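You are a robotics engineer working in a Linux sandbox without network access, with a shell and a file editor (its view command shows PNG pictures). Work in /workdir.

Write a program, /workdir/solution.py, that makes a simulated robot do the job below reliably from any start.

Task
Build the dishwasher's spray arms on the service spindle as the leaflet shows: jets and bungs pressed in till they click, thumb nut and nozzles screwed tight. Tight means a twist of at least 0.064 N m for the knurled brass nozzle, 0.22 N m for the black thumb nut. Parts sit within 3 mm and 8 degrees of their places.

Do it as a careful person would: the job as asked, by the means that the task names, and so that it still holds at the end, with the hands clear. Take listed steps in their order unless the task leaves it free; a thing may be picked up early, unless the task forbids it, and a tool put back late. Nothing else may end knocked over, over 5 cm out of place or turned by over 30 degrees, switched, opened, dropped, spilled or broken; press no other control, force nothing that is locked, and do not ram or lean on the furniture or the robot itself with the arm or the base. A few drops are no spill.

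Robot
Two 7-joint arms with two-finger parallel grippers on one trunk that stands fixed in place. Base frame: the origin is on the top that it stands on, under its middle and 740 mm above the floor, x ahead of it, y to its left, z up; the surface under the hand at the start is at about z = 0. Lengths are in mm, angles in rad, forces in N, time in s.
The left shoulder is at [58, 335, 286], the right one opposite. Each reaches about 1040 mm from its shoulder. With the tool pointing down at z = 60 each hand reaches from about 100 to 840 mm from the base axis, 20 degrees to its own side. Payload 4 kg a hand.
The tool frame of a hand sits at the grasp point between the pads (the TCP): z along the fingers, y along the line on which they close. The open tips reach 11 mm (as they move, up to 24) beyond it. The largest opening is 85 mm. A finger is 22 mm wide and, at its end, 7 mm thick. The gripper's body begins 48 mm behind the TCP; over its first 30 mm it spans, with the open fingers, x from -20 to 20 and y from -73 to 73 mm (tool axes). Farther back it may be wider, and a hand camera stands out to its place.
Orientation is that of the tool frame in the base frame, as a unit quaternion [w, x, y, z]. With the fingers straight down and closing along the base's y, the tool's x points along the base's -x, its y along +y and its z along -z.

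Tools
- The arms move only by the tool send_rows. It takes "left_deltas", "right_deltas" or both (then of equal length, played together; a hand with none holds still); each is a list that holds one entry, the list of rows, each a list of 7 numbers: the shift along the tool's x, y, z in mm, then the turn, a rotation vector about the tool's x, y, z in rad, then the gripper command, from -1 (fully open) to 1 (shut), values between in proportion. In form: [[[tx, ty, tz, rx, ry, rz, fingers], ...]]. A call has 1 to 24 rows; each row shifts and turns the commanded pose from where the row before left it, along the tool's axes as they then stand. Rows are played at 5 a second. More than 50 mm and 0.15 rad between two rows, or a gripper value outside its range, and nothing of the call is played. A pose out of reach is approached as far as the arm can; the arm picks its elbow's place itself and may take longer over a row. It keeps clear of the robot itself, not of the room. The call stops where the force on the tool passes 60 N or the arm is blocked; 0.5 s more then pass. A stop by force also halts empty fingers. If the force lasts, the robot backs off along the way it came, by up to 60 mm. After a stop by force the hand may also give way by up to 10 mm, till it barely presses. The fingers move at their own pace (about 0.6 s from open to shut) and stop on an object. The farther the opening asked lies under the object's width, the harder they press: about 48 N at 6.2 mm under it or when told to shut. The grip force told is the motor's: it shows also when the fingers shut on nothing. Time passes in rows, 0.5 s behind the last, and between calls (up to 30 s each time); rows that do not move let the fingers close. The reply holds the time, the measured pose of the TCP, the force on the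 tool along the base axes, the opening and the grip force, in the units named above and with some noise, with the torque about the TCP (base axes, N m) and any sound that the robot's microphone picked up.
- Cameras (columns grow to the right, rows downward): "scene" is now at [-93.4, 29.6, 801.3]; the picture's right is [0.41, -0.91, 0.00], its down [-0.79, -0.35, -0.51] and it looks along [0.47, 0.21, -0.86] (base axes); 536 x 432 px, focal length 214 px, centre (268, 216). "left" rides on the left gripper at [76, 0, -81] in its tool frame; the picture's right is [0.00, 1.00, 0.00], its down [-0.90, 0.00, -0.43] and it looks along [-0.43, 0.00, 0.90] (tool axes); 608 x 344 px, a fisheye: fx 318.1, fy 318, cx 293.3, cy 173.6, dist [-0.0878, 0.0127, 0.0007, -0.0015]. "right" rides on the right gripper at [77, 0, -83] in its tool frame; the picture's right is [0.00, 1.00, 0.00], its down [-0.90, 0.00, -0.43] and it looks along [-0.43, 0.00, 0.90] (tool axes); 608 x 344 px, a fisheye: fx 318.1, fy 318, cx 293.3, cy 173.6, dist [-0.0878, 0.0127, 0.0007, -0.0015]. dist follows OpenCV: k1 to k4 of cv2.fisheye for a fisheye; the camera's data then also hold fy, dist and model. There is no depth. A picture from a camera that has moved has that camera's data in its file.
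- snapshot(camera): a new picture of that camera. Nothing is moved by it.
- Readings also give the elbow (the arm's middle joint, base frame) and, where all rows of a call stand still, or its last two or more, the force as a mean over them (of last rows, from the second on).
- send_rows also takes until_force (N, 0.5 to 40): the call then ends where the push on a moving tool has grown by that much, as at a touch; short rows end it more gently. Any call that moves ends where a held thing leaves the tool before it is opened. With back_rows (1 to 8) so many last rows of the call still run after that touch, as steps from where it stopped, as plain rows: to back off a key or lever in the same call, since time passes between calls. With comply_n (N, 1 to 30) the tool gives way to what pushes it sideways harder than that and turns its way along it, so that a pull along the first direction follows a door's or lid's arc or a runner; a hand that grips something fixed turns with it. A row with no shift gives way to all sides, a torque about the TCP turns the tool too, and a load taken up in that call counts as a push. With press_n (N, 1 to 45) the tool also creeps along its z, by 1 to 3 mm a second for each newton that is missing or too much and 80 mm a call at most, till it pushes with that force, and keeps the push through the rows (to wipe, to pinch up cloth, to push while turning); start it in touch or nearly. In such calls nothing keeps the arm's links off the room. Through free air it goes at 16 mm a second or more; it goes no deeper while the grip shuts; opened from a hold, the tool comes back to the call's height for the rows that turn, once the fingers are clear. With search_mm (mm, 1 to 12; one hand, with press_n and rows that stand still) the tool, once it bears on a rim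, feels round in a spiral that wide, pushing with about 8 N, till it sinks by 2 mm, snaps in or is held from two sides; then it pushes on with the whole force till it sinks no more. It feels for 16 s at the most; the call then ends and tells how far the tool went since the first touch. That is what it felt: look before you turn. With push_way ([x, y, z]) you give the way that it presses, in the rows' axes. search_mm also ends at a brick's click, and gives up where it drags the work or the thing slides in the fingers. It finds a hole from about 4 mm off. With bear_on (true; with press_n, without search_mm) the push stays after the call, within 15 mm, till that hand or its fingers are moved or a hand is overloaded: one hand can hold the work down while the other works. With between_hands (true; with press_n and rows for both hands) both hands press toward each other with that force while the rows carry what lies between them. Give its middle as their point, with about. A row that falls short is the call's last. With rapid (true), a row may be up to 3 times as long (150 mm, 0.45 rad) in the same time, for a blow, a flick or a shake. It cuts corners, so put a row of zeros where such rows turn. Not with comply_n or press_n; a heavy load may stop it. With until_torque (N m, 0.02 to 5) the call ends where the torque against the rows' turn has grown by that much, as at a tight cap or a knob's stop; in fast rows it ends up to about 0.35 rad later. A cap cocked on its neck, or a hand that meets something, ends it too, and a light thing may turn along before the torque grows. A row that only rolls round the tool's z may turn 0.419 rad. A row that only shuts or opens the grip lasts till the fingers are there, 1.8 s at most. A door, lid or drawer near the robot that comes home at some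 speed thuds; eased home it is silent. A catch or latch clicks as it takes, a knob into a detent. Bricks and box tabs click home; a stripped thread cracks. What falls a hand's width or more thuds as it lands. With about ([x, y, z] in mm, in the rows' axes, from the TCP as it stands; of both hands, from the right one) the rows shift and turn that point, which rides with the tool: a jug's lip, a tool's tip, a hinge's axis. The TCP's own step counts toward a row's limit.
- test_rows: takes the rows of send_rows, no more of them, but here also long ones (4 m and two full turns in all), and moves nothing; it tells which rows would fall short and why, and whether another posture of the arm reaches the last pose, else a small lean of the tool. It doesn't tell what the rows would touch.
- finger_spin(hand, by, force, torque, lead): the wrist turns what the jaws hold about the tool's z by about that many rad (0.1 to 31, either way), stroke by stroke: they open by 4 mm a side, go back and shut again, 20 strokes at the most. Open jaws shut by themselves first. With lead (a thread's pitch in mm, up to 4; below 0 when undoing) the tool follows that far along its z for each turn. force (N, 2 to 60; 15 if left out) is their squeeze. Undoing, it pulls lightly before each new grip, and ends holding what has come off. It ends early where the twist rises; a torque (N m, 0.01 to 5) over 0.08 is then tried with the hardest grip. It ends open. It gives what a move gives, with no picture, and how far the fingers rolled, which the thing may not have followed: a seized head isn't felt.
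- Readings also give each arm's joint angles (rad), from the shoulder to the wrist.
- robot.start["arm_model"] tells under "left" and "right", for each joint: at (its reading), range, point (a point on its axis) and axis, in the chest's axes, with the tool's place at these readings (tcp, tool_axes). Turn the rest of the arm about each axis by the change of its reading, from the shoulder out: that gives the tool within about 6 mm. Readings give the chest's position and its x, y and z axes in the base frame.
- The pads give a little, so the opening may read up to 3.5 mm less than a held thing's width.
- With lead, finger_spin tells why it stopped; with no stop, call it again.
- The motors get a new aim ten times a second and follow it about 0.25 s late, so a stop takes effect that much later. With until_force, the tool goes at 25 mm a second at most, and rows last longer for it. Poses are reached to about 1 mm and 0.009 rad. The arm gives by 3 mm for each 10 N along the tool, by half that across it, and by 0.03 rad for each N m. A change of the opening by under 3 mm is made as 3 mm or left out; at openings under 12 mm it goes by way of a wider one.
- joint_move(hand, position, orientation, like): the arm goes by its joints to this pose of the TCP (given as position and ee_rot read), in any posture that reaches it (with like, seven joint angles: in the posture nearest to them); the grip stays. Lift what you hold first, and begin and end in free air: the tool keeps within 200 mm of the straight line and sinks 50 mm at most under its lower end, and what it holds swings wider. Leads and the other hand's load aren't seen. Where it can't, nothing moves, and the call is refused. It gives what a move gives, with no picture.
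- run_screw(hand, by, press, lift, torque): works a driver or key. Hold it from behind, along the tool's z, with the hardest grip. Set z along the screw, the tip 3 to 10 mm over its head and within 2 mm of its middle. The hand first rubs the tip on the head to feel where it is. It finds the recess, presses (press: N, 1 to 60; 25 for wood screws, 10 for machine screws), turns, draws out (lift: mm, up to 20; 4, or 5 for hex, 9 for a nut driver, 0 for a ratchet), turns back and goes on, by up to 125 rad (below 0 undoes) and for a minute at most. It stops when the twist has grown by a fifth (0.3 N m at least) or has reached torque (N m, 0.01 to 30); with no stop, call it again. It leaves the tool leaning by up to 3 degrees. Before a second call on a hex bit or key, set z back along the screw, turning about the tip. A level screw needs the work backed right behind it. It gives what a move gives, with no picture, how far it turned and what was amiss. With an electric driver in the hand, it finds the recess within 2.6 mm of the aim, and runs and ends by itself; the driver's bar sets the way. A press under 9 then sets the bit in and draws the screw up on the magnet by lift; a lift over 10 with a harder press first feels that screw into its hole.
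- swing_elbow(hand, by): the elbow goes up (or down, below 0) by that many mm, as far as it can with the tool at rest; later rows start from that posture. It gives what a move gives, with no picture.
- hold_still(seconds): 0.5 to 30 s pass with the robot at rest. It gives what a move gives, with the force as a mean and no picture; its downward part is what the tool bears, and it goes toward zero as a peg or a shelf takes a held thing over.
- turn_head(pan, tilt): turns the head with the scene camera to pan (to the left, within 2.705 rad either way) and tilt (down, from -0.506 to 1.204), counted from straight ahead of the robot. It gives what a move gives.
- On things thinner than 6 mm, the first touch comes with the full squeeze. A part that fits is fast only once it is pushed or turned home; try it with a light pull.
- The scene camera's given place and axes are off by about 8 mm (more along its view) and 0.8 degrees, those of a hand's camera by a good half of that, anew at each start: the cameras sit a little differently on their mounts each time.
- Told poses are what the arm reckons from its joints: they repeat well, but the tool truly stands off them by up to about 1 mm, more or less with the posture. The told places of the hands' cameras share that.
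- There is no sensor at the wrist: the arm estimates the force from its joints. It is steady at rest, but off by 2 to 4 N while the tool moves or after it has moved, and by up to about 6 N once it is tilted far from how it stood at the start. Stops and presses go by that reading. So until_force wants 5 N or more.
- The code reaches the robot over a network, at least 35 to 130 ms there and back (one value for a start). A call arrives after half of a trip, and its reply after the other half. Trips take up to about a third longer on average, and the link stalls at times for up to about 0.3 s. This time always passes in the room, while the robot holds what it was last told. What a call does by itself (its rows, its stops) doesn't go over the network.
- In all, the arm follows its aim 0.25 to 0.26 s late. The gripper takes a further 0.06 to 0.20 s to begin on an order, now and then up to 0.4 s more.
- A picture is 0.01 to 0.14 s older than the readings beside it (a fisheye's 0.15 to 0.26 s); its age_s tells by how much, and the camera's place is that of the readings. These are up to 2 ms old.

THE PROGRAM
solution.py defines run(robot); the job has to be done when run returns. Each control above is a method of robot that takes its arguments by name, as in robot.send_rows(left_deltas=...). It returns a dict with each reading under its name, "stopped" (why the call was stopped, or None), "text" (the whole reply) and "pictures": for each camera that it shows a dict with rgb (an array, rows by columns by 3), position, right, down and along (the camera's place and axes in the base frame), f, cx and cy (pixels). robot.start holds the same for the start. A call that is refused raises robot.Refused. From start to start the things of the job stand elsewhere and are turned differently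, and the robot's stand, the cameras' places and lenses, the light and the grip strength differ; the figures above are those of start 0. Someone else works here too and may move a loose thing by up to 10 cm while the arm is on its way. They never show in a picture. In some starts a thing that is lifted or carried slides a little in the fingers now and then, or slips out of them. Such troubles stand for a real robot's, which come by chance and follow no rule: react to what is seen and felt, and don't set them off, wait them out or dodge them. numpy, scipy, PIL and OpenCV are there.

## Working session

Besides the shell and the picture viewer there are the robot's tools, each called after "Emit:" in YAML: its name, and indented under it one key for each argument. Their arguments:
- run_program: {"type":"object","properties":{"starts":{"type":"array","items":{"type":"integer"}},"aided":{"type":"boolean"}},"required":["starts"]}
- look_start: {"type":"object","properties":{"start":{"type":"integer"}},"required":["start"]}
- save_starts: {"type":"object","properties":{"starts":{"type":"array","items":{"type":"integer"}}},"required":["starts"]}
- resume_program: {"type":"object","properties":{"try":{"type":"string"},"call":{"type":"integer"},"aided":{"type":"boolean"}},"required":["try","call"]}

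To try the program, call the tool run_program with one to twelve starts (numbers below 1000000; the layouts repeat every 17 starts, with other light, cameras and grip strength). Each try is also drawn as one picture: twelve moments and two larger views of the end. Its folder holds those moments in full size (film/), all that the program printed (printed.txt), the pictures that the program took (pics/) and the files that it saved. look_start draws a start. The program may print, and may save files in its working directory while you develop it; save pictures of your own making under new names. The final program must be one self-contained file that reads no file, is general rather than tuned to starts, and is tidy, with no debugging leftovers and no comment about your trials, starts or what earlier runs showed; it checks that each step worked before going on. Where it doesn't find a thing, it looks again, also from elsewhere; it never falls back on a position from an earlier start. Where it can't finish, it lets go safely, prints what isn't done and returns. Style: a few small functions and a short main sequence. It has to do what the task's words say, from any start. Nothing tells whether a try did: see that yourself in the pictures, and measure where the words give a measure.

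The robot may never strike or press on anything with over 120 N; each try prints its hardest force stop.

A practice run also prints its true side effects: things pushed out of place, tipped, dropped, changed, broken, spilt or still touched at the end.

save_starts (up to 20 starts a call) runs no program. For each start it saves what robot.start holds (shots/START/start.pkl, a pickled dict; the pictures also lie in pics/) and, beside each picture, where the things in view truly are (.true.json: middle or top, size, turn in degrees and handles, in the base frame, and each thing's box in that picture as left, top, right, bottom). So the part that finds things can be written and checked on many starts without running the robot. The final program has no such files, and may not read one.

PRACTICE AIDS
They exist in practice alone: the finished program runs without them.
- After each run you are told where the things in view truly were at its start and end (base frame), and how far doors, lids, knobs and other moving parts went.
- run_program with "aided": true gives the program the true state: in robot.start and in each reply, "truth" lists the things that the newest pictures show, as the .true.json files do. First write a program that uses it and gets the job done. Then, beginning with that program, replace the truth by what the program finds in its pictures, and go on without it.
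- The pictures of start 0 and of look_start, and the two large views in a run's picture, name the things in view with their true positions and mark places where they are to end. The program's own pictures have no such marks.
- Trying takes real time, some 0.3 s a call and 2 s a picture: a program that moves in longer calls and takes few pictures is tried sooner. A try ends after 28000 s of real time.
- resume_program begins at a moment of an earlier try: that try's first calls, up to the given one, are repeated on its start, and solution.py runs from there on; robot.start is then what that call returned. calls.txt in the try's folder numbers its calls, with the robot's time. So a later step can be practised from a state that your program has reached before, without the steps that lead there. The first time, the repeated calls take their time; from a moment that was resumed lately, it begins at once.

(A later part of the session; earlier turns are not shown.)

```bash
cd /workdir && ls runs | tail -6 && cut -c1-260 runs/024_start21/log.txt | sed -n 1,200p
```

```text
023_start28
023_start32
024_start17
024_start18
024_start20
024_start21
    0.9    #1 send_ l  [482.  427.  330.2] F [-0.9 -2.9 -1.4] w 85.2 
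    1.7    #2 send_ r  [375.8 -20.6 330.2] F [-0.3 -0.3 -1.1] w 85.2 
    4.3    #3 joint r  [ 480.3 -403.1  330.4] F [-0.3  0.  -0.5] w 85.2 
    6.9    #4 joint r  [ 239.3 -699.9  339.7] F [ 0.6 -0.6 -0.5] w 85.2 
   11.3    #5 joint l  [400.2 405.  392.2] F [ 2.4 -1.7 -1.2] w 85.2 
   15.9    #6 joint l  [340.1 379.8 330.4] F [ 1.7 -1.3  1.1] w 85.2 
   15.9 look -> view 0 (0.0s)
   19.1    #8 joint l  [300.1 699.2 329.7] F [ 1.6 -2.3 -1.8] w 85.2 
   19.1 look -> view 1 (0.0s)
   22.7    #10 joint l  [559.8 640.1 330. ] F [ 1.  -2.7  0.6] w 85.2 
   22.7 look -> view 2 (0.0s)
   25.2    #12 joint l  [639.9 329.5 330.5] F [-0.6 -1.3 -1. ] w 85.2 
   25.2 look -> view 3 (0.0s)
   27.8    #14 joint l  [579.1  40.2 330. ] F [ 1.  -0.7 -1.4] w 85.2 
   27.8 look -> view 4 (0.0s)
   31.3    #16 joint l  [329.7  60.1 330.4] F [ 0.4 -1.2  0. ] w 85.2 
   31.3 look -> view 5 (0.0s)
   36.0    #18 joint l  [450.3 397.2 331. ] F [ 1.1 -1.6 -0.8] w 85.2 
   38.5    #19 joint l  [239.7 699.4 339.7] F [ 2.  -2.2 -0.2] w 85.2 
   43.9    #20 joint r  [ 339.6 -379.7  329.4] F [ 0.1 -1.2  0. ] w 85.2 
   43.9 look -> view 6 (0.0s)
   47.1    #22 joint r  [ 300.2 -699.3  329.7] F [-0.8  0.  -0.8] w 85.2 
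   47.1 look -> view 7 (0.0s)
   50.7    #24 joint r  [ 559.9 -639.9  329.6] F [ 0.  -0.6 -0.8] w 85.2 
   50.7 look -> view 8 (0.0s)
   53.2    #26 joint r  [ 639.4 -329.9  330.2] F [-0.9 -1.   0.2] w 85.2 
   53.2 look -> view 9 (0.0s)
   55.6    #28 joint r  [579.7 -39.8 330.1] F [-0.6 -0.6 -0.4] w 85.2 
   55.6 look -> view 10 (0.0s)
   59.1    #30 joint r  [329.3 -59.8 330.1] F [ 0.8 -1.3 -0.4] w 85.2 
   59.1 look -> view 11 (0.0s)
   67.2    #32 joint r  [365.4  68.6 178.6] F [-0.7  0.3  0.1] w 85.2 
   67.2 look -> view 12 (0.0s)
   72.0    #34 joint r  [405.6 116.4 229.8] F [ 0.1 -0.2 -1.4] w 85.2 
   72.0 look -> view 13 (0.0s)
   77.0    #36 joint r  [451.6  74.2 178.8] F [-0.9  0.1 -0.6] w 85.2 
   77.0 look -> view 14 (0.0s)
   82.9    #38 joint r  [412.1  26.7 230.3] F [ 0.1  0.  -0.8] w 85.2 
   82.9 look -> view 15 (0.0s)
   82.9 survey -> 
      stand [408.  69.   4.] tilt 0 hd -0.1
      big block [339.5 326.7   7.1] tilt 0 hd -0.2
      small block [ 454.9 -155.9    7.3] tilt 0 hd -0.2
      wash arm [150.1 136.3  10.9] tilt 0 hd 6.5
      rinse arm [ 221.3 -163.3    7. ] tilt 0 hd -82.7
      jet [163.3 252.9   8. ] tilt 90 hd -72.3
      jet [363.7 226.8  16. ] tilt 90 hd 129.7
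      jet [238.9 218.5   8. ] tilt 90 hd -100.5
      jet [263.7  59.    8. ] tilt 90 hd 73.4
      jet [308.1 441.    8. ] tilt 90 hd -66.1
      jet [371.3 118.6  16.1] tilt 90 hd 85.2
      bung [224.7 376.4  10.5] tilt 90 hd -19.8
      bung [355.6 382.8  11.1] tilt 0 hd 136.4
      nozzle [519.  157.3   9.4] tilt 90 hd -1.9
      nozzle [312.9 -34.5   9.4] tilt 90 hd 131.9
      bearing ring [134.5  33.5   4.5] tilt 0 hd 175.8
      spacer sleeve [ 481.3 -356.2   15. ] tilt 0 hd -79.6
      thumb nut [158.3 -90.8   9. ] tilt 0 hd -140.4
[('right', array([0.9, 2. , 1.1]))] (11.3s)
   82.9 plan_moving -> jet [363.7 226.8  16. ] tilt 90 hd 129.7 by right tilt 0/0 grip 0.0 cost 0.3/1.5 spare 14/14 to [ 480.6 -262.    25.5] (1.4s)
   82.9 take [364.4 225.9  33.5]
   95.6    #40 joint r  [364.2 226.1 179.4] F [-0.7 -1.4 -1.2] w 85.2 
   97.1    #41 send_ r  [365.1 225.5  77.9] F [-0.6  0.   0.2] w 30.0 
   97.1 look -> view 16 (0.0s)
   97.1 close_look -> jet [362.1 225.6  16. ] tilt 90 hd 128.4 moved [-1.5 -1.1 -0. ] TRUE err [ 0.1 -0.4 -0. ] tilt 90 yaw 127 (0.2s)
   98.7    #43 send_ r  [362.  224.2  62.8] F [0.5 0.2 0.9] w 30.0 
  100.8    #44 send_ r {'until_force': 8} [362.4 224.9  33.3] F [-0.2 -0.4 -0.1] w 30.0 
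  102.0    #45 send_ r  [362.4 226.9  34.9] F [-1.   2.8  1.4] w 16.1 
  103.0    #46 send_ r  [361.2 226.6  44.5] F [-2.   2.6 -4.4] w 16.1 
  104.9    #47 send_ r  [362.6 225.1 177.9] F [-0.3 -0.2 -1.1] w 16.1 
  104.9 put_down [ 480.6 -262.    25.5]
  108.1    #48 joint r  [ 480.4 -262.5  179.5] F [ 1.1  0.  -0.7] w 16.1 
  109.8    #49 send_ r  [ 480.3 -261.3   42.3] F [-0.7 -0.2 -0.6] w 16.1 
  109.8 look -> view 17 (0.0s)
  109.8    in hand before descent TRUE err [-0.3  1.7  0.8] tilt 89 yaw -168
  111.9    #51 send_ r {'until_force': 8} [ 480.6 -262.6   26.7] F [-0.7 -1.1  5.4] w 16.1 
  113.3    #52 send_ r  [ 480.4 -262.5   26.6] F [ 0.1 -0.3  0. ] w 30.5 
  114.2    #53 send_ r  [ 481.  -262.5   37.4] F [-0.4 -0.3 -0.9] w 30.5 
  116.2    #54 send_ r  [ 480.2 -262.2  176.9] F [-0.8 -0.3 -1.1] w 30.5 
  116.2 plan_moving -> jet [371.3 118.6  16.1] tilt 90 hd 85.2 by right tilt 10/10 grip 0.2 cost 0.5/2.2 spare 14/14 to [ 389.  -230.4   27. ] (1.4s)
  116.2 take [371.4 119.8  35.1]
  122.6    #55 joint r  [371.1 119.8 178.9] F [ 0.8 -2.2 -1.1] w 30.5 
  124.0    #56 send_ r  [371.8 119.8  80.2] F [-0.9 -1.  -0.5] w 30.5 
  124.0 look -> view 18 (0.0s)
  124.0 close_look -> jet [371.7 120.2  16. ] tilt 90 hd 81.6 moved [ 0.5  1.6 -0. ] TRUE err [0.7 1.2 0. ] tilt 90 yaw 81 (0.2s)
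  125.5    #58 send_ r  [371.4 121.2  64.1] F [-1.3 -1.1 -0.5] w 30.5 
  127.6    #59 send_ r {'until_force': 8} [372.1 121.5  35. ] F [-0.4 -1.5  0.5] w 30.5 
  128.6    #60 send_ r  [372.  121.4  35.4] F [-0.4 -1.   0.6] w 16.1 
  129.7    #61 send_ r  [372.3 122.3  46.9] F [-0.5 -0.6 -2.9] w 16.1 
  131.5    #62 send_ r  [372.  121.5 178.2] F [-0.3 -0.7 -1.3] w 16.1 
  131.5 put_down [ 389.  -230.4   27. ]
  136.1    #63 joint r  [ 388.7 -230.7  179.5] F [ 0.7 -0.7 -0.9] w 16.1 
  137.9    #64 send_ r  [ 389.6 -229.8   44. ] F [ 1.1 -0.3  0.1] w 16.1 
  137.9 look -> view 19 (0.0s)
  137.9    in hand before descent TRUE err [-1.3  0.6 -0. ] tilt 90 yaw -122
  139.8    #66 send_ r {'until_force': 8} [ 388.1 -230.9   27.2] F [ 0.2 -0.4  1.1] w 16.1 
  141.0    #67 send_ r  [ 387.9 -230.9   26. ] F [ 1.  -0.6  0.3] w 30.5 
  142.2    #68 send_ r  [ 388.5 -230.7   38.6] F [-0.1 -0.3 -1.5] w 30.5 
  144.1    #69 send_ r  [ 388.4 -230.9  178.3] F [-0.6 -1.8 -1.1] w 30.5 
  144.1 fit_part ('bearing ring', 0, 0)
  144.1 plan_building -> bearing ring [134.5  33.5   4.5] tilt 0 hd 175.8 by right tilt 32/32 grip 0.6 cost 1.1/1.1 spare 14/14 to [388.1  75.5  54.9] (1.7s)
  144.1 take [141.2  35.3  27. ]
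  149.1    #70 joint r  [140.5  35.8 175.1] F [-0.2 -0.3  0.5] w 30.5 
  150.7    #71 send_ r  [141.6  34.1  71.6] F [-0.5 -0.4 -0.6] w 48.5 
  150.7 look -> view 20 (0.0s)
  150.7 close_look -> bearing ring [134.6  32.4   4.5] tilt 0 hd -171.5 moved [ 0.  -1.1 -0. ] TRUE err [-0.4 -1.6 -0.5] tilt 0 yaw 47 (0.1s)
  152.1    #73 send_ r  [140.9  34.3  41.4] F [ 0.9 -1.8  0.7] w 48.5 
  153.4    #74 send_ r {'until_force': 8} [141.3  34.6  27. ] F [-0.4 -1.4  0.4] w 48.5 
  154.6    #75 send_ r  [141.5  34.7  27.3] F [-0.4 -1.5  0.8] w 34.1 
  155.6    #76 send_ r  [141.7  34.3  39.9] F [ 0.4 -1.8 -2. ] w 34.1 
  157.5    #77 send_ r  [141.7  34.  175.6] F [ 0.2 -1.6 -1.5] w 34.1 
  157.5 insert ('bearing ring', 0, 0, array([388.1,  75.5,  54.9]))
  160.6    #78 joint r  [268.6  53.6 230.5] F [-1.6 -1.4 -1.2] w 34.1 
  163.3    #79 joint r  [387.6  75.4 174.9] F [-2.1 -0.9 -1.5] w 34.1 
  164.1    #80 send_ r  [388.2  75.2 154.6] F [ 0.2 -1.3 -1.1] w 34.1 
  164.1 look -> view 21 (0.0s)
  164.1    in hand before descent TRUE err [ 0.6 -0.3  1.2] tilt 0 yaw 142
  169.8    #82 send_ r {'until_force': 8} [387.8  76.1  60.9] F [-0.4 -1.3 -0.7] w 34.1 
  170.8    #83 send_ r {'until_force': 8} [388.1  76.2  55.6] F [-0.6 -3.3  2.9] w 34.1 
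  172.1    #84 send_ r  [388.1  76.2  55.5] F [ 0.1 -1.2 -1.3] w 48.5 
  173.3    #85 send_ r  [388.   76.4  64.8] F [-0.3 -2.3 -1.8] w 48.5 
  174.9    #86 send_ r  [388.   76.5 171.2] F [-0.2 -0.9 -2.1] w 48.5 
  174.9 fit_part ('wash arm', 0, 0)
  174.9 plan_building -> wash arm [150.1 136.3  10.9] tilt 0 hd 6.5 by right tilt 0/0 grip 0.7 cost 1.0/0.9 spare 14/14 to [390.6 109.   63.3] (0.2s)
  174.9 take [189.9 140.8  26.2]
  181.3    #87 joint r  [189.5 140.8 177.3] F [ 0.3 -1.  -1.5] w 48.5 
  182.9    #88 send_ r  [189.5 140.7  71.7] F [-0.1  0.1 -0.4] w 55.7 
  182.9 look -> view 22 (0.0s)
  182.9 close_look -> wash arm [150.4 136.3  10.8] tilt 0 hd 6.4 moved [ 0.3 -0.  -0.1] TRUE err [ 0.4 -0.7 -0.2] tilt 0 yaw 7 (0.0s)
  184.3    #90 send_ r  [190.5 140.7  53.8] F [ 0.2 -1.1  0.1] w 55.7 
  186.2    #91 send_ r {'until_force': 8} [189.8 140.9  26.4] F [ 0.6 -0.3  1. ] w 55.7 
  187.7    #92 send_ r  [189.8 140.9  26.7] F [ 0.4 -0.3  1. ] w 39.6 
  188.8    #93 send_ r  [189.8 141.2  38.6] F [-0.6 -0.1 -2.7] w 39.6 
  190.6    #94 send_ r  [189.6 140.7 176.9] F [ 0.  -1.2 -2.6] w 39.6 
  190.6 insert ('wash arm', 0, 0, array([390.6, 109. ,  63.3]))
  194.0    #95 joint r  [289.7 136.8 438.2] F [-0.9 -0.2 -2.4] w 39.6 
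  197.4    #96 joint r  [390.  108.7 177.7] F [-1.2 -0.7 -0.1] w 39.6 
  198.3    #97 send_ r  [390.4 109.3 153.9] F [ 0.1 -1.5 -0.9] w 39.6 
  198.3 look -> view 23 (0.0s)
  198.3    in hand before descent TRUE err [ 0.6 -0.8  0.7] tilt 0 yaw 90
  204.1    #99 send_ r {'until_force': 8} [390.8 109.1  63.6] F [-0.5 -0.4  2.2] w 39.6 
  205.0    #100 send_ r  [390.8 109.3  62.7] F [-0.2 -0.2  0.8] w 55.2 
  206.0    #101 send_ r  [390.7 108.9  75.2] F [-1.  -1.3 -1.4] w 55.2 
  207.5    #102 send_ r  [391.6 109.  175.3] F [-0.3 -0.9 -0.5] w 55.2 
  207.5 fit_part ('jet', 0, 45)
  207.5 plan_building -> jet [ 390. -231.    8.] tilt 90 hd 150.0 by right tilt 21/69 grip 0.0 cost 0.3/1.3 spare 14/14 to [371.1 117.5  79.4] (0.6s)
  207.5 take [ 403.6 -238.9   27.8]
  212.2    #103 joint r  [ 403.2 -238.7  177.6] F [ 0.8 -1.   0.2] w 55.2 
  213.8    #104 send_ r  [ 403.7 -239.8   72.8] F [-0.1 -0.4  1.1] w 30.5 
  213.8 look -> view 24 (0.0s)
  213.8 close_look -> jet [ 387.5 -234.4    8. ] tilt 90 hd 149.9 moved [-2.5 -3.4 -0. ] TRUE err [-2.5 -0.4 -0. ] tilt 90 yaw -120 (0.1s)
  215.2    #106 send_ r  [ 401.1 -241.9   57.4] F [-0.3 -0.3  0. ] w 30.5 
  217.3    #107 send_ r {'until_force': 8} [ 400.4 -242.3   28.3] F [1.1 0.1 0.7] w 30.5 
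  218.5    #108 send_ r  [ 400.5 -242.3   28.1] F [ 0.8 -0.4  0.6] w 16.1 
  219.4    #109 send_ r  [ 400.7 -242.3   40.3] F [ 0.3 -0.4 -1.3] w 16.1 
  221.3    #110 send_ r  [ 400.3 -242.5  178. ] F [ 0.7  0.5 -0.8] w 16.1 
  221.3 insert ('jet', 0, 45, array([371.1, 117.5,  79.4]))
  225.1    #111 joint r  [ 394.9 -205.2  228.3] F [-1.3 -1.6 -2.4] w 16.1 
  229.2    #112 joint r  [370.5 117.4 163.7] F [-0.6 -0.1 -3.1] w 16.1 
  230.4    #113 send_ r  [371.3 117.6  95.8] F [-1.6 -0.5 -2.4] w 16.1 
  230.4 look -> view 25 (0.0s)
  230.4    in hand before descent TRUE err [-0.2  0.1 -2.8] tilt 1 yaw -169
  232.3    #115 send_ r {'until_force': 8} [371.3 117.7  78.3] F [-1.2  0.2 -1.8] w 16.1 
  233.3    #116 send_ r  [371.2 117.7  78.2] F [-1.4  0.2 -2. ] w 30.5 
  234.3    #117 send_ r  [371.  117.7  90. ] F [-1.4  0.8 -3.7] w 30.5 
  235.4    #118 send_ r  [370.8 117.3 164.3] F [ 0.1  0.7 -3.8] w 30.5 
  235.4 press_home ('jet', 0, 45)
  238.6    #119 joint r  [379.4  38.5 207.8] F [-1.9 -0.5 -3. ] w 30.5 
  240.8    #120 joint r  [390.4 114.3 179.4] F [-0.5 -0.6 -1.1] w 30.5 
  241.9    #121 send_ r  [390.7 113.5 108.6] F [-0.2 -1.   0.5] w 0.0 
  243.6    #122 send_ r {'until_force': 8} [390.9 114.2  99.2] F [ 0.5 -1.1  0.9] w 0.0 stopped in row 4 (right hand): FORCE
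  245.0    #123 send_ r {'until_force': 8} [391.4 114.   99.3] F [ 0.4 -1.2  0.2] w 0.0 stopped in row 2 (right hand): FORCE
  247.1    #124 send_ r {'press_n': 25} [391.1 114.4  97.7] F [-3.2 -6.1 24.6] w 0.0 heard: snap
  248.1    #125 send_ r  [391.1 114.3  97.8] F [ 0.6 -2.   6.4] w 0.0 
  249.4    #126 send_ r  [390.  113.6 163.6] F [ 0.5 -0.5 -0.8] w 0.0 
  249.4 fit_part ('jet', 0, -45)
  249.4 plan_building -> jet [ 480. -261.    8.] tilt 90 hd 120.0 by right tilt 16/74 grip 0.0 cost 0.3/1.0 spare 14/14 to [402.9   9.   77.7] (0.6s)
  249.4 take [ 487.  -273.2   27.6]
  253.5    #127 joint r  [483.  -87.3 246.6] F [ 0.8  0.5 -1.6] w 0.0 
  256.7    #128 joint r  [ 487.1 -274.   178.4] F [-0.4  1.  -0.6] w 0.0 
  258.2    #129 send_ r  [ 486.5 -272.3   72. ] F [0.2 0.  0.7] w 30.0 
  258.2 look -> view 26 (0.0s)
  258.2 close_look -> jet [ 475.9 -263.9    8. ] tilt 90 hd 118.9 moved [-4.1 -2.9 -0. ] TRUE err [-1.1  1.1 -0. ] tilt 90 yaw -151 (0.1s)
  259.7    #131 send_ r  [ 483.5 -276.4   58. ] F [ 0.  -0.4  0.2] w 30.0 
  261.8    #132 send_ r {'until_force': 8} [ 482.6 -276.1   27. ] F [-0.1  0.3  0.8] w 30.0 
  263.0    #133 send_ r  [ 482.5 -276.2   27. ] F [ 0.   0.6 -0.1] w 15.6 
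  264.1    #134 send_ r  [ 481.9 -276.2   38.4] F [ 0.9 -0.1 -1.5] w 15.6 
  266.1    #135 send_ r  [ 481.5 -275.5  178.2] F [ 0.7 -0.3 -1. ] w 15.6 
  266.1 insert ('jet', 0, -45, array([402.9,   9. ,  77.7]))
  266.1    #136 joint_move REFUSED it found no way there; nothing moved
  271.9    #137 joint r  [ 435.7 -119.   152.1] F [-0.5 -0.5  0.6] w 15.6 
  277.6    #138 joint r  [402.2   8.4 161.9] F [-0.5 -0.8 -1.1] w 15.6 
  278.8    #139 send_ r  [403.4   9.1  94.6] F [-0.9  1.3 -1. ] w 15.6 
  278.8 look -> view 27 (0.0s)
  278.8    in hand before descent TRUE err [-0.2 -0.  -2.6] tilt 0 yaw -17
  280.7    #141 send_ r {'until_force': 8} [403.3   9.   76.3] F [-1.5  1.3 -1.1] w 15.6 
  281.6    #142 send_ r  [403.3   9.   76.2] F [-1.5  1.3 -1.2] w 30.5 
  282.6    #143 send_ r  [402.9   9.6  88.6] F [-0.8  0.8 -2. ] w 30.5 
  283.9    #144 send_ r  [402.6   9.1 161.8] F [-1.1 -0.1 -2. ] w 30.5 
  283.9 press_home ('jet', 0, -45)
```

View /workdir/runs/024_start21/film.png

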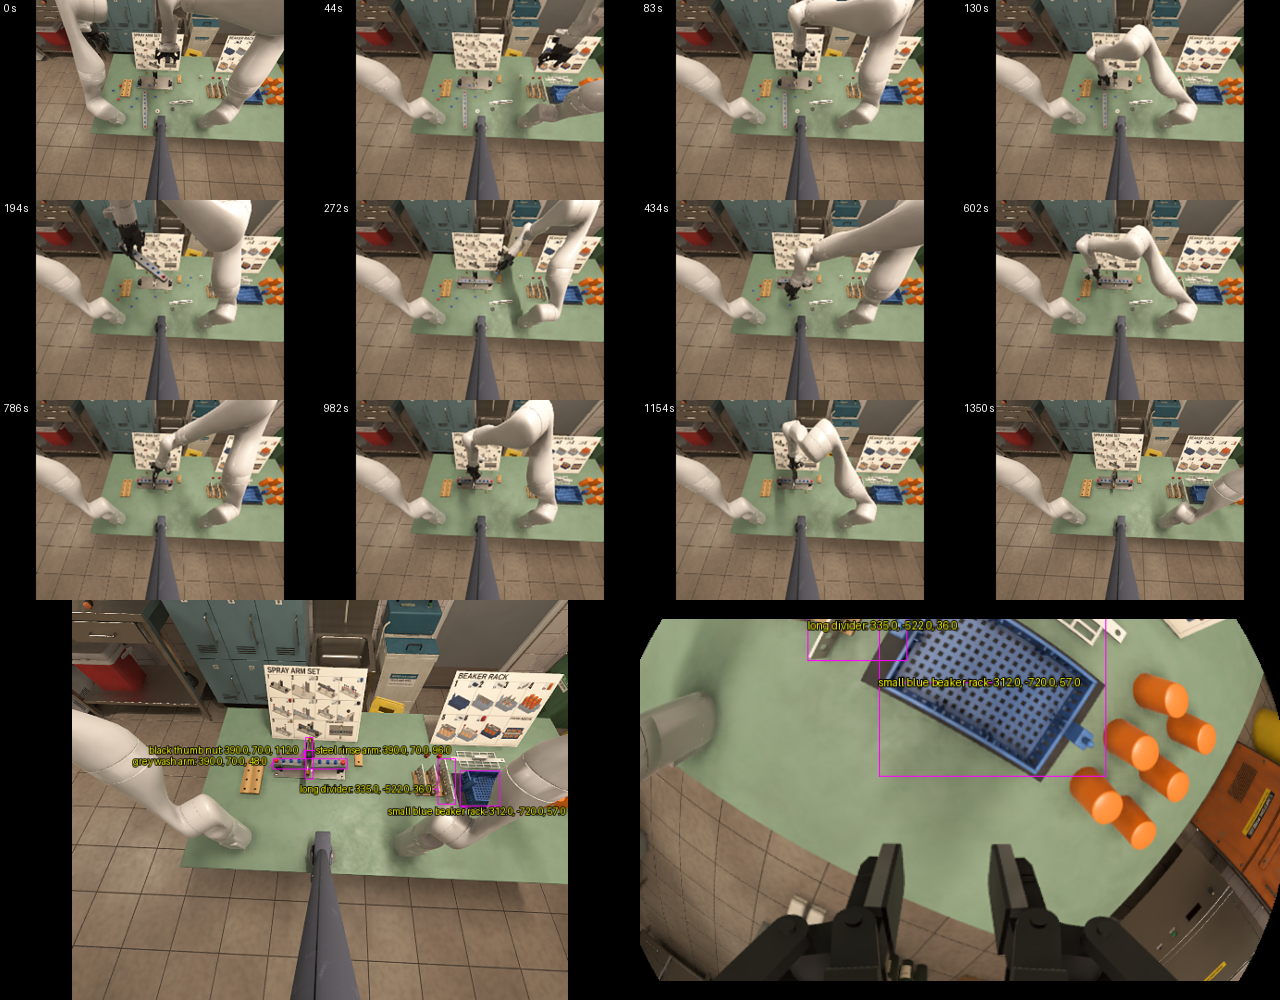

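```bash
cd /workdir && cat > lg.sh <<'E'
#!/bin/sh
# lg.sh run from to : compact log between two times
awk -v a=$2 -v b=$3 '$1+0>=a && $1+0<=b' runs/$1/log.txt | grep -v 'look -> view' | sed -e 's/send_ //' -e "s/{'until_force': 8}/uf/" -e 's/stopped in row [0-9]* ([a-z]* hand)://' -e 's/  */ /g' -e 's/\[ /[/g' | cut -c1-${4:-230}
E
chmod +x lg.sh; ./lg.sh 024_start21 283 1350 | grep -E 'SETB|in hand|close_look|press_n|finge|seek|REFUS|plan_mov' | cut -c1-260
```

```text
 294.4 #150 r {'press_n': 25} [391. 23.9 97.5] F [-6. -5.8 24.3] w 0.0 heard: snap
 306.4 close_look -> jet [240.8 214.8 8. ] tilt 90 hd -101.5 moved [2. -3.6 -0. ] TRUE err [1.8 -3.2 0. ] tilt 90 yaw -103 (0.2s)
 326.6 in hand before descent TRUE err [1.1 0.1 -2.4] tilt 1 yaw 169
 343.7 #176 r {'press_n': 25} [391.2 150. 97.5] F [-4.5 -8.8 25.5] w 0.0 heard: snap
 351.1 close_look -> jet [265. 60.4 8. ] tilt 90 hd 76.0 moved [1.3 1.5 -0. ] TRUE err [1. 1.4 0. ] tilt 90 yaw 76 (0.2s)
 377.3 in hand before descent TRUE err [-1. 0.4 -1.9] tilt 0 yaw -50
 396.7 #200 r {'press_n': 25} [391.6 -10.3 97.6] F [-4.7 -4.7 25.4] w 0.0 heard: snap
 399.0 plan_moving -> jet [163.3 252.9 8. ] tilt 90 hd -72.3 by right tilt 20/20 grip 0.4 cost 0.6/5.3 spare 14/14 to [178.6 101.4 27.8] (0.9s)
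 403.8 close_look -> jet [165.7 249.4 8. ] tilt 90 hd -78.8 moved [2.4 -3.5 -0. ] TRUE err [1.7 -1.6 0. ] tilt 90 yaw -78 (0.2s)
 423.9 in hand before descent TRUE err [0.7 0.7 -0.6] tilt 90 yaw 38
 435.6 close_look -> jet [182.7 101.4 8. ] tilt 90 hd 117.2 moved [2.7 2.4 -0. ] TRUE err [-0.3 0.4 -0. ] tilt 90 yaw 30 (0.1s)
 454.5 in hand before descent TRUE err [0.2 -0.6 -1.3] tilt 3 yaw 151
 479.0 #243 r {'press_n': 25} [391.3 182.4 97.6] F [-3.9 -8.8 25.5] w 0.0 heard: snap
 481.2 plan_moving -> jet [308.1 441. 8. ] tilt 90 hd -66.1 by right tilt 30/30 grip 0.6 cost 0.9/2.0 spare 14/14 to [214.7 66.3 27.7] (0.8s)
 488.1 close_look -> jet [310.8 437.9 8. ] tilt 90 hd -72.3 moved [2.7 -3.1 -0. ] TRUE err [2.8 -2.1 0. ] tilt 90 yaw -71 (0.2s)
 501.4 in hand before descent TRUE err [2.6 -2. -0.5] tilt 90 yaw -116
 513.7 close_look -> jet [207.9 63.2 8. ] tilt 90 hd -29.9 moved [-2.1 -5.8 -0. ] TRUE err [2.9 -0.8 -0. ] tilt 90 yaw -119 (0.1s)
 513.7 !! SETBACK the jet has shifted
 520.2 close_look -> jet [207.9 63.2 8. ] tilt 90 hd -29.6 moved [0. -0.1 -0. ] TRUE err [2.9 -0.8 -0. ] tilt 90 yaw -119 (0.1s)
 535.1 in hand before descent TRUE err [-0. -0.9 -1. ] tilt 0 yaw -108
 551.0 #287 r {'press_n': 25} [390.5 -43.3 97.5] F [-4.9 -3.9 25.5] w 0.0 heard: snap
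 563.8 close_look -> bung [356.5 379.5 11.1] tilt 0 hd 166.4 moved [0.9 -3.3 -0. ] TRUE err [1.5 -2.5 0.1] tilt 0 yaw 147 (0.2s)
 576.1 in hand before descent TRUE err [0.7 -1.5 1. ] tilt 0 yaw 171
 587.4 #303 r {'press_n': 12, 'search_mm': 7} [393.2 212.5 92.5] F [-0.6 -1.3 0.1] w 20.9 the right tool went since the first touch: [1.1, 0.1, -3.8] | it sank and bears again, or is held from two sides; the commanded pose is now 
 599.2 #311 r {'press_n': 25} [391.1 215.2 99.9] F [-3.9 -7.6 24.7] w 0.0 
 601.4 #312 r {'press_n': 35} [390.8 214.4 95.3] F [-5.1 -10.5 30.7] w 0.0 heard: snap
 603.5 plan_moving -> bung [224.7 376.4 10.5] tilt 90 hd -19.8 by right tilt 16/16 grip 1.4 cost 1.5/2.7 spare 14/14 to [205.8 67.7 30.4] (1.0s)
 608.3 close_look -> bung [228.7 374. 10.5] tilt 90 hd -17.0 moved [4. -2.4 -0. ] TRUE err [3.7 -1. 0.5] tilt 90 yaw -105 (0.2s)
 623.9 in hand before descent TRUE err [0.9 -2.4 0.1] tilt 90 yaw -180
 634.6 close_look -> bung [210.9 68.7 10.5] tilt 90 hd -89.5 moved [0.9 -0.3 -0. ] TRUE err [1.9 -3.3 0.5] tilt 90 yaw -180 (0.1s)
 651.6 in hand before descent TRUE err [-0.1 -0.1 -2.4] tilt 0 yaw -51
 663.2 #343 r {'press_n': 12, 'search_mm': 7} [403.2 -87.2 79.2] F [-0.2 2.7 0.4] w 20.4 the right tool went since the first touch: [0.1, 0.7, -1.3] | it sank and bears again, or is held from two sides; the commanded pose is now t
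 680.6 #352 r {'press_n': 25} [391.2 -76.8 100. ] F [-4.5 -3.4 23.9] w 0.0 
 682.8 #353 r {'press_n': 35} [390.9 -76.7 95.5] F [-7.5 -6.3 35.3] w 0.0 heard: snap
 692.4 !! SETBACK the spacer sleeve is no longer there
 695.1 seek ('spacer sleeve', array([481.3, -356.2, 15. ]))
 708.7 seek -> spacer sleeve [537.2 -358.9 15. ] tilt 0 hd -136.4 TRUE err [0.2 -0.9 0. ] tilt 0 yaw 115 (0.4s)
 714.6 close_look -> spacer sleeve [537.1 -358.3 15. ] tilt 0 hd -129.9 moved [-0.1 0.6 -0. ] TRUE err [0.1 -0.3 0. ] tilt 0 yaw 115 (0.1s)
 727.9 in hand before descent TRUE err [0.2 -0.5 0.2] tilt 0 yaw 101
 740.4 close_look -> rinse arm [221.3 -163.4 7. ] tilt 0 hd -82.6 moved [-0. -0.1 -0. ] TRUE err [0.3 -0.4 -0. ] tilt 0 yaw -83 (0.0s)
 752.3 in hand before descent TRUE err [-0.4 -0.1 -0. ] tilt 0 yaw 0
 766.0 close_look -> thumb nut [157.3 -92.5 9. ] tilt 0 hd -136.0 moved [-1. -1.7 -0. ] TRUE err [1.3 -1.5 -0. ] tilt 0 yaw 170 (0.1s)
 782.6 in hand before descent TRUE err [-0. -0.8 -0.9] tilt 0 yaw 9
 855.3 #416 finge r {'by': 25, 'force': 15, 'lead': 1.5, 'torque': 0.4} [390. 69. 136.7] F [0.5 -1.6 0.3] w 49.9 fingers rolled: 13.439 | strokes: 5
 914.9 #417 finge r {'by': 25, 'force': 15, 'lead': 1.5, 'torque': 0.4} [389.6 68.6 133.4] F [-0.6 -0.3 -0.5] w 49.9 fingers rolled: 12.566 | strokes: 5
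 981.8 #418 finge r {'by': 25, 'force': 15, 'lead': 1.5, 'torque': 0.4} [390.6 68.8 131. ] F [0.3 0.2 0. ] w 48.7 fingers rolled: 11.449 | strokes: 6 | stopped: the twist at the wrist rose to the torque asked for
 997.3 close_look -> nozzle [520.4 157.3 9.4] tilt 90 hd -1.3 moved [1.4 0. 0. ] TRUE err [2.4 -0.7 -0.6] tilt 90 yaw 178 (0.2s)
 1014.0 in hand before descent TRUE err [-0.1 -0.4 -2.7] tilt 0 yaw -70
 1033.0 #437 r {'press_n': 12, 'search_mm': 7} [480.1 53.5 121.4] F [-4.5 -4.5 9. ] w 18.7 the right tool went since the first touch: [0.6, 0.4, -0.5]
 1033.0 !! SETBACK the nozzle does not find its way in
 1046.3 in hand before descent TRUE err [3.5 -0.6 -0.6] tilt 90 yaw -111
 1055.2 close_look -> nozzle [269.2 41.8 9.4] tilt 90 hd -0.0 moved [-0.8 2.8 -0. ] TRUE err [3.2 -0.2 -0.6] tilt 90 yaw 90 (0.1s)
 1069.6 in hand before descent TRUE err [0. -1. -0.5] tilt 0 yaw -55
 1078.6 #463 r {'press_n': 12, 'search_mm': 7} [479.4 52.7 123.1] F [-0.4 1.3 1.6] w 18.7 the right tool went since the first touch: [-0.3, 0.0, -0.1] | it sank and bears again, or is held from two sides; the commanded pose is now
 1154.1 #472 finge r {'by': 25, 'force': 15, 'lead': 1, 'torque': 0.15} [474. 70. 129.8] F [0.6 -0.7 1.1] w 28.3 fingers rolled: 17.977 | strokes: 6
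 1176.7 #473 finge r {'by': 9.35, 'force': 15, 'lead': 1, 'torque': 0.15} [473.7 69.6 129.1] F [0.8 -0.9 0.1] w 28.3 fingers rolled: 0.838 | strokes: 2 | stopped: the twist at the wrist rose to the torque asked for
 1179.5 plan_moving -> nozzle [312.9 -34.5 9.4] tilt 90 hd 131.9 by right tilt 0/0 grip 0.0 cost 0.7/3.2 spare 7/7 to [268.8 39. 25.4] (0.8s)
 1186.9 close_look -> nozzle [314.6 -35.3 9.4] tilt 90 hd 131.9 moved [1.7 -0.8 -0. ] TRUE err [1.6 -1.3 -0.6] tilt 90 yaw -137 (0.2s)
 1204.0 in hand before descent TRUE err [-1. -1.2 -0.6] tilt 90 yaw 91
 1220.7 close_look -> nozzle [273.6 40.2 9.4] tilt 90 hd -1.0 moved [3.6 1.2 -0. ] TRUE err [2.6 0.2 0.4] tilt 90 yaw 90 (0.1s)
 1234.7 in hand before descent TRUE err [0.3 -0.6 -3.3] tilt 1 yaw 87
 1241.3 #505 r {'press_n': 12, 'search_mm': 7} [316.9 53. 121.7] F [0.2 1.7 -0.1] w 18.5 the right tool went since the first touch: [0.1, 0.0, -0.1] | it sank and bears again, or is held from two sides; the commanded pose is now t
 1317.1 #514 finge r {'by': 25, 'force': 15, 'lead': 1, 'torque': 0.15} [307.8 68. 128.9] F [-0.1 0.6 -1.3] w 28.3 fingers rolled: 17.977 | strokes: 6
 1339.6 #515 finge r {'by': 9.35, 'force': 15, 'lead': 1, 'torque': 0.15} [308. 68.7 129.3] F [1.1 -0.5 -0.7] w 28.3 fingers rolled: 0.733 | strokes: 2 | stopped: the twist at the wrist rose to the torque asked for
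```

```bash
cd /workdir && ./lg.sh 024_start20 125 170 330; echo; ./lg.sh 024_start18 225 270 330
```

```text
 125.1 #51 r [240.7 157.6 43.7] F [0.3 0.2 0.7] w 15.6 
 125.1 in hand before descent TRUE err [-0.9 1.6 -0.8] tilt 90 yaw -146
 127.1 #53 r uf [240.6 158.1 24.8] F [0.4 1.2 0.5] w 15.6 
 128.1 #54 r [240.6 158. 24.8] F [0.3 1.1 0. ] w 30.0 
 129.1 #55 r [240.5 158.4 36.7] F [0. 1. 0.] w 30.0 
 130.9 #56 r [240.8 158.5 178.3] F [0.4 0.4 0.5] w 30.0 
 130.9 fit_part ('bearing ring', 0, 0)
 130.9 plan_building -> bearing ring [252.8 -76.3 4.5] tilt 0 hd 143.3 by right tilt 32/32 grip 0.6 cost 0.9/0.9 spare 14/14 to [385.3 75. 54.9] (3.0s)
 130.9 take [253.7 -69.4 27. ]
 135.9 #57 joint r [253.6 -70.1 174.8] F [0.4 3. -0.6] w 30.0 
 137.5 #58 r [253.3 -69.2 71.2] F [0.4 2.6 0.6] w 48.0 
 137.5 close_look -> bearing ring [252.9 -74.8 4.5] tilt 0 hd 140.6 moved [0. 1.5 -0. ] TRUE err [-0.1 2.2 -0.5] tilt 0 yaw 86 (0.1s)
 139.0 #60 r [253.4 -68.1 42.2] F [1.1 2.3 0.1] w 48.0 
 140.4 #61 r uf [254.3 -67.6 26.7] F [1.7 2.2 -0.5] w 48.0 
 141.9 #62 r [254.3 -67.5 26.8] F [1.5 2.1 -0.3] w 34.0 
 142.9 #63 r [254.2 -67.4 39.8] F [0.1 1.7 -0.5] w 34.0 
 144.7 #64 r [254. -67. 175.2] F [0.8 2.3 -1.2] w 34.0 
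 144.7 insert ('bearing ring', 0, 0, array([385.3, 75. , 54.9]))
 147.4 #65 joint r [385.3 74.9 173.8] F [-0.1 2.7 0.2] w 34.0 
 148.2 #66 r [384.8 74.6 156.1] F [0.5 0.8 1.9] w 34.0 
 148.2 in hand before descent TRUE err [-1.7 1.3 -0.3] tilt 0 yaw 132
 151.1 #68 r uf [384.9 75.3 129.6] F [-0.7 0.8 1.9] w 34.0 FORCE
 152.2 #69 r uf [384.8 75.6 129.3] F [-0.9 1.6 0.7] w 34.0 FORCE
 152.2 !! SETBACK the bearing ring does not go down
 152.2 recover ('bearing ring', 0, 0)
 153.2 #70 r [384.9 75.4 141.9] F [-0.1 1.6 -0.2] w 34.0 
 154.2 #71 r [385.5 75.1 174.7] F [-0.5 1.2 -0.2] w 34.0 
 154.2 put_down [271.2 -103.5 26.9]
 160.0 #72 joint r [272.4 -103.2 174.1] F [1.2 2.8 -0.1] w 0.0 heard: thud | stopped (right hand): the held thing left the tool; the commanded pose is now the measured one
 163.2 #73 joint r [424.8 -380.4 327.7] F [1. 1.8 -0.4] w 0.0 
 166.4 #74 joint r [239.4 -699.9 340. ] F [-0.2 0.5 0.5] w 0.0 

 225.9 #105 l uf [388.9 163.1 60.3] F [2.4 2.3 0.2] w 34.0 
 227.2 #106 l uf [388.9 163.5 55.5] F [1.4 0.6 1.5] w 34.0 FORCE
 227.9 #107 l uf [389. 163.4 55.4] F [2.9 2.7 4.5] w 34.0 
 229.5 #108 l [389. 163.4 55.4] F [2.4 -0.1 0.2] w 48.5 
 230.4 #109 l [388.5 162.2 65.4] F [0.1 -2.3 -0.1] w 48.5 
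 232.0 #110 l [388.6 163. 171.1] F [1.6 -1.4 0. ] w 48.5 
 232.0 fit_part ('wash arm', 0, 0)
 232.0 plan_building -> wash arm [209.9 134.8 11.1] tilt 0 hd -85.5 by right tilt 0/0 grip 0.7 cost 1.3/1.2 spare 14/14 to [389.8 130.1 63.3] (0.5s)
 232.0 take [213. 95. 26.5]
 237.0 #111 joint l [240.3 699.8 340. ] F [0.5 -0.7 -1.1] w 48.5 
 239.6 #112 joint r [491. -321.3 328.5] F [1.5 1.5 0.6] w 37.3 
 242.6 #113 joint r [212.5 95.4 177.5] F [-0.2 0. 0.5] w 37.3 
 244.1 #114 r [213.6 95.2 70.8] F [1.1 -0.1 1.1] w 55.1 
 244.1 close_look -> wash arm [210.3 134.5 11.2] tilt 0 hd -85.4 moved [0.4 -0.3 0.1] TRUE err [0.3 0.5 0.2] tilt 0 yaw -86 (0.0s)
 245.5 #116 r [212.8 94.6 54.8] F [-0.5 1.3 0.8] w 55.1 
 247.6 #117 r uf [213.9 94.7 27. ] F [0.8 1.8 -0.3] w 55.1 
 249.3 #118 r [214.1 94.8 27.2] F [0.6 2.2 -0.1] w 39.6 
 250.4 #119 r [214.6 94.2 39.7] F [-0.3 0.9 -2.4] w 39.6 
 252.2 #120 r [214.7 94.2 178. ] F [-0.2 0.9 -1.9] w 39.3 
 252.2 insert ('wash arm', 0, 0, array([389.8, 130.1, 63.3]))
 254.1 #121 joint r [389.5 129.7 176.6] F [-0.2 2.4 -2.1] w 39.3 
 254.8 #122 r [390.2 130.7 154.8] F [-0.6 0.5 -0.2] w 39.3 
 254.8 in hand before descent TRUE err [0.3 -2.2 1.7] tilt 1 yaw -90
 256.7 #124 r uf [389.8 131.3 146.7] F [0.8 0.2 -1.2] w 39.3 FORCE
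 257.9 #125 r uf [390. 130.4 146.8] F [0.6 0.3 -1.3] w 39.3 FORCE
 267.4 #126 r {'press_n': 12, 'search_mm': 7} [390.4 127.8 66.1] F [0.5 0.2 -3. ] w 39.3 the right tool went since the first touch: [0.0, -1.8, -64.4]
 267.4 !! SETBACK the wash arm does not find its way in
 267.4 recover ('wash arm', 0, 0)
 268.4 #127 r [390.5 127.4 78.8] F [-0.4 -0.2 -3.4] w 39.3 
 269.9 #128 r [389.6 127.6 179.1] F [0.3 -1.1 -1.5] w 39.3 
```

```bash
cd /workdir && ./lg.sh 024_start17 100 160 250; echo;  ./lg.sh 024_start17 160 500 | grep -E 'SETB|in hand|close_look|search|finge|seek|REFUS|plan_mov'; ./lg.sh 024_start17 500 570 250
```

```text
 106.6 #39 joint r [419.6 277.6 218.5] F [0.2 -0.3 -0.9] w 85.3 
 109.1 #40 joint r [737.6 -77.7 498.7] F [0.6 -0.4 -1.1] w 85.3 
 111.6 #41 joint r [599.4 -543.2 476.9] F [0. 0.3 -1.6] w 85.3 
 114.0 #42 joint r [239.6 -700.1 499.9] F [0.7 -0.6 -0.7] w 85.3 
 116.4 #43 joint r [240. -699.5 339.5] F [0.5 -0.4 -1.1] w 85.3 
 119.3 #44 joint l [443.2 381.1 178.5] F [-1. 0.3 -0.4] w 85.3 
 120.9 #45 l [443.1 382.9 78.4] F [-1.2 1.3 0.3] w 37.3 
 120.9 close_look -> jet [442.6 383.2 16. ] tilt 90 hd -174.3 moved [-0.4 1.2 -0. ] TRUE err [-1.4 2.2 0. ] tilt 90 yaw -174 (0.2s)
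 122.5 #47 l [442.7 383.5 63.5] F [-1.1 2.5 -1.8] w 37.3 
 124.7 #48 l uf [442.2 383.1 32. ] F [-0.9 1.2 0.3] w 37.3 
 125.9 #49 l [442.1 383.2 33.1] F [-1.6 2.5 0. ] w 22.7 
 127.2 #50 l [442.7 382.6 44.8] F [-1.4 2.3 -1.7] w 22.7 
 129.0 #51 l [443. 382.6 178.9] F [-0.5 0.9 -0.1] w 22.7 
 129.0 put_down [330. 680.2 25.2]
 131.2 #52 joint l [421.4 530.7 178.9] F [-0.3 0.6 -1.1] w 0.0 heard: thud | stopped (left hand): the held thing left the tool; the commanded pose is now the measured one
 131.2 !! SETBACK the jet slipped
 131.2 recover ('jet', 0, -113)
 131.2 seek ('jet', array([421.3, 530.6, 161.7]))
 139.9 #53 joint l [422. 574. 188.1] F [-1.8 1. -1.6] w 0.0 
 141.5 #54 l [422. 573.9 187.8] F [-1.9 1.1 -1.5] w 85.3 
 147.0 #56 joint l [459.1 508.1 188.6] F [-2.3 1.6 -0.5] w 85.3 
 147.8 #57 l [459.1 508.1 188.7] F [-2.3 1.8 -0.6] w 85.3 
 147.8 seek -> jet [576.1 476.9 8. ] tilt 90 hd -10.8 TRUE err [1.1 -1.1 -0. ] tilt 90 yaw 72 (0.3s)
 147.8 plan_moving -> nozzle [405.5 281.7 17.4] tilt 90 hd 3.7 by left tilt 20/20 grip 1.1 cost 1.4/2.6 spare 14/14 to [241.9 -36.5 27.5] (2.0s)
 147.8 take [405.7 277.9 35.5]
 153.1 #59 joint l [405.7 277.5 177.8] F [-1.3 1.7 -1.2] w 85.3 
 154.5 #60 l [405. 278.2 79.3] F [-1.2 2. -0.8] w 39.7 
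 154.5 close_look -> nozzle [405.5 282. 17.4] tilt 90 hd 3.6 moved [-0. 0.3 -0. ] TRUE err [-0.5 2. -0.6] tilt 90 yaw -176 (0.2s)
 155.9 #62 l [405.7 278.7 67. ] F [-1.4 2.1 0.2] w 39.7 
 158.2 #63 l uf [406.2 277.6 35.3] F [-3. 1. -0.8] w 39.7 
 159.4 #64 l [406.2 277.7 35.3] F [-4.1 1.4 -0.2] w 24.8 

 172.1 in hand before descent TRUE err [-0.3 -1.2 2.5] tilt 91 yaw 10
 185.8 close_look -> bearing ring [504.9 -30.1 4.5] tilt 0 hd -99.4 moved [1.2 -0.8 -0. ] TRUE err [-0.1 -0.1 -0.5] tilt 0 yaw 156 (0.1s)
 196.9 in hand before descent TRUE err [-0.1 0.2 -0.4] tilt 0 yaw 179
 224.9 close_look -> wash arm [244.7 311.2 11.2] tilt 0 hd -91.9 moved [0.3 -0.1 0.1] TRUE err [-0.3 0.2 0.2] tilt 0 yaw -92 (0.0s)
 236.1 in hand before descent TRUE err [0.3 -0. 0.8] tilt 1 yaw -90
 265.2 close_look -> jet [514.1 485.6 8.1] tilt 90 hd -126.5 moved [-1.3 -3. -0. ] TRUE err [-0.9 -1.4 0.1] tilt 90 yaw -127 (0.2s)
 285.4 in hand before descent TRUE err [0.6 1.3 -1.9] tilt 0 yaw 63
 317.2 close_look -> jet [250.4 656.5 8.1] tilt 90 hd -10.3 moved [3. -2. -0.] TRUE err [1.4 -0.5 0.1] tilt 90 yaw -9 (0.2s)
 336.2 in hand before descent TRUE err [1.1 -2.1 -0.8] tilt 2 yaw -61
 343.6 #152 l {'press_n': 12, 'search_mm': 7} [399.8 255.9 78.3] F [-3.2 -0.5 0.5] w 15.7 the left tool went since the first touch: [0.5, -2.0, -7.1] | it sank and bears again, or is held from two sides; the commanded pose is now 
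 371.3 close_look -> jet [443. 602.9 8. ] tilt 90 hd 143.7 moved [-0.9 0. -0. ] TRUE err [-2. 0.9 0. ] tilt 90 yaw 141 (0.2s)
 387.1 in hand before descent TRUE err [0.2 -0.8 -2.5] tilt 2 yaw 90
 422.1 close_look -> jet [305. 263.3 8. ] tilt 90 hd 115.3 moved [0.4 0.6 -0. ] TRUE err [-1. 1.3 0. ] tilt 90 yaw 116 (0.2s)
 446.3 in hand before descent TRUE err [0.4 0.3 -0.5] tilt 2 yaw -58
 465.9 plan_moving -> jet [324.1 359.1 8. ] tilt 90 hd 77.3 by right tilt 16/16 grip 1.4 cost 1.8/4.2 spare 14/14 to [419.3 -63.9 30.5] (1.9s)
 478.5 close_look -> jet [324.8 359.2 8. ] tilt 90 hd 78.6 moved [0.8 0.1 -0. ] TRUE err [-0.2 1.2 0. ] tilt 90 yaw 77 (0.2s)
 493.4 in hand before descent TRUE err [1. -0.2 0.1] tilt 90 yaw 47
 502.3 #227 joint r [419.8 -65.3 257.6] F [0.4 0.6 -2.2] w 30.5 
 506.8 #228 joint r [479.2 -437.2 336.9] F [-0.2 -1.7 -1.3] w 30.5 
 511.4 #229 joint r [240.3 -699.9 420.3] F [0.4 -0.6 -1.1] w 30.5 
 512.9 #230 joint r [239.9 -700.2 339.7] F [-0.2 -0.7 -0.7] w 30.5 
 516.4 #231 joint l [526.3 418. 332.8] F [-1.8 1.4 -0.3] w 0.0 
 519.2 #232 joint l [407.3 -62.6 177.7] F [-1.7 2.7 -0.4] w 0.0 
 520.8 #233 l [407.9 -63.2 72.9] F [0.1 1.6 0. ] w 30.0 
 520.8 close_look -> jet [423.8 -65. 8. ] tilt 90 hd -29.7 moved [3.8 4.8 -0. ] TRUE err [1.8 0. -0. ] tilt 90 yaw 61 (0.1s)
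 520.8 !! SETBACK the jet has shifted
 520.8 recover ('jet', 0, 113)
 522.4 #235 l [407.7 -62.7 85.4] F [-0.7 1.8 -2. ] w 30.0 
 523.8 #236 l [408. -63. 178.3] F [-0.4 0.6 -1.1] w 30.0 
 523.8 fit_part ('jet', 0, 113)
 523.8 plan_building -> jet [423.8 -65. 8. ] tilt 90 hd -29.7 by left tilt 16/74 grip 0.0 cost 0.1/1.0 spare 14/14 to [379.2 450.1 77.7] (1.2s)
 523.8 take [411.7 -58.1 27.6]
 525.9 #237 joint l [411.5 -58. 178.3] F [0.2 2. -1.7] w 30.0 
 527.5 #238 l [411.7 -57.8 72.9] F [-0.9 2.8 0.7] w 30.0 
 527.5 close_look -> jet [423.5 -65.2 8. ] tilt 90 hd -29.4 moved [-0.3 -0.2 -0. ] TRUE err [1.5 -0.2 -0. ] tilt 90 yaw 61 (0.1s)
 529.0 #240 l [411.2 -58.7 56.5] F [-1. 0.9 0.5] w 30.0 
 531.4 #241 l uf [411.7 -58.3 27.6] F [-0.3 1.9 -2.3] w 30.0 
 532.6 #242 l [411.7 -58.1 27.8] F [-0.5 2. -2.2] w 15.9 
 533.8 #243 l [412. -58.2 39.7] F [-0.1 1.9 -0.9] w 15.9 
 535.6 #244 l [412.2 -57.5 178. ] F [-0.4 1.8 -2.1] w 15.9 
 535.6 insert ('jet', 0, 113, array([379.2, 450.1, 77.7]))
 539.6 #245 joint l [407.6 270.4 243.3] F [-0.3 0.7 -1.8] w 15.9 
 542.6 #246 joint l [379.2 450.4 161.8] F [0.6 0.8 0.6] w 15.9 
 543.8 #247 l [379.6 450.3 94. ] F [0.8 1.6 1.4] w 15.9 
 543.8 in hand before descent TRUE err [0.5 0.4 -2. ] tilt 0 yaw 162
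 545.8 #249 l uf [379.2 449.8 76.7] F [0.4 1.2 1.5] w 15.9 
 546.9 #250 l [379.1 449.8 76.6] F [-0.4 1.2 1.2] w 30.5 
 547.9 #251 l [379. 450.1 89. ] F [0.2 0.8 0.7] w 30.5 
 549.1 #252 l [379.3 450. 161.8] F [1.5 3. 1.3] w 30.5 
 549.1 press_home ('jet', 0, 113)
 551.4 #253 joint l [344.3 417.9 190.1] F [0. 1.7 -0.1] w 30.5 
 554.0 #254 joint l [388.9 432.7 178.7] F [0.3 1.1 -0.2] w 30.5 
 555.2 #255 l [389.7 433.9 109.7] F [-2.2 0.2 -0.7] w 0.0 
 556.9 #256 l uf [389.1 432.7 99. ] F [-0.7 0.7 -0.5] w 0.0 FORCE
 558.1 #257 l uf [389.5 433.2 99. ] F [-0.5 1.2 0.6] w 0.0 FORCE
 560.3 #258 l {'press_n': 25} [389.5 433.2 97.7] F [-5.6 -2.3 25.9] w 0.0 heard: snap
 561.5 #259 l [388.3 432.4 98.6] F [-1.1 0.7 -0.4] w 0.0 
 562.9 #260 l [388.9 433.3 168.4] F [-1.6 1.7 -1.8] w 0.0 
 562.9 fit_part ('jet', 0, -113)
 562.9 plan_building -> None (1.3s)
 562.9 plan_moving -> None (2.2s)
 562.9 !! SETBACK no hand gets at the jet
 562.9 recover ('jet', 0, -113)
 567.4 #261 l [388.7 433.5 180.4] F [-2.3 1.2 -1.2] w 0.0 
 568.2 #262 l [389. 433.4 178.7] F [-1.6 0.8 -0.8] w 0.0 
 568.2 fit_part ('jet', 0, -113)
 568.2 plan_building -> None (1.4s)
 568.2 plan_moving -> None (2.4s)
 568.2 !! SETBACK no hand gets at the jet
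 568.2 recover ('jet', 0, -113)
 568.2 fit_part ('jet', 0, -113)
 568.2 plan_building -> None (1.4s)
 568.2 plan_moving -> None (2.3s)
 568.2 !! SETBACK no hand gets at the jet
 568.2 recover ('jet', 0, -113)
 568.2 fit_part ('jet', 0, -113)
 568.2 plan_building -> None (1.3s)
 568.2 plan_moving -> None (2.2s)
 568.2 !! SETBACK no hand gets at the jet
 568.2 recover ('jet', 0, -113)
 568.2 fit_part ('jet', 0, -113)
 568.2 plan_building -> None (1.3s)
 568.2 plan_moving -> None (2.3s)
 568.2 !! SETBACK no hand gets at the jet
 568.2 recover ('jet', 0, -113)
 568.2 fit_part ('jet', 0, -113)
 568.2 plan_building -> None (1.3s)
 568.2 plan_moving -> None (2.2s)
 568.2 !! SETBACK no hand gets at the jet
 568.2 recover ('jet', 0, -113)
 568.2 fit_part ('jet', 0, -113)
 568.2 plan_building -> None (1.3s)
 568.2 plan_moving -> None (2.1s)
 568.2 !! SETBACK no hand gets at the jet
 568.2 recover ('jet', 0, -113)
 568.2 fit_part ('jet', 0, -113)
 568.2 plan_building -> None (1.2s)
 568.2 plan_moving -> None (2.1s)
```

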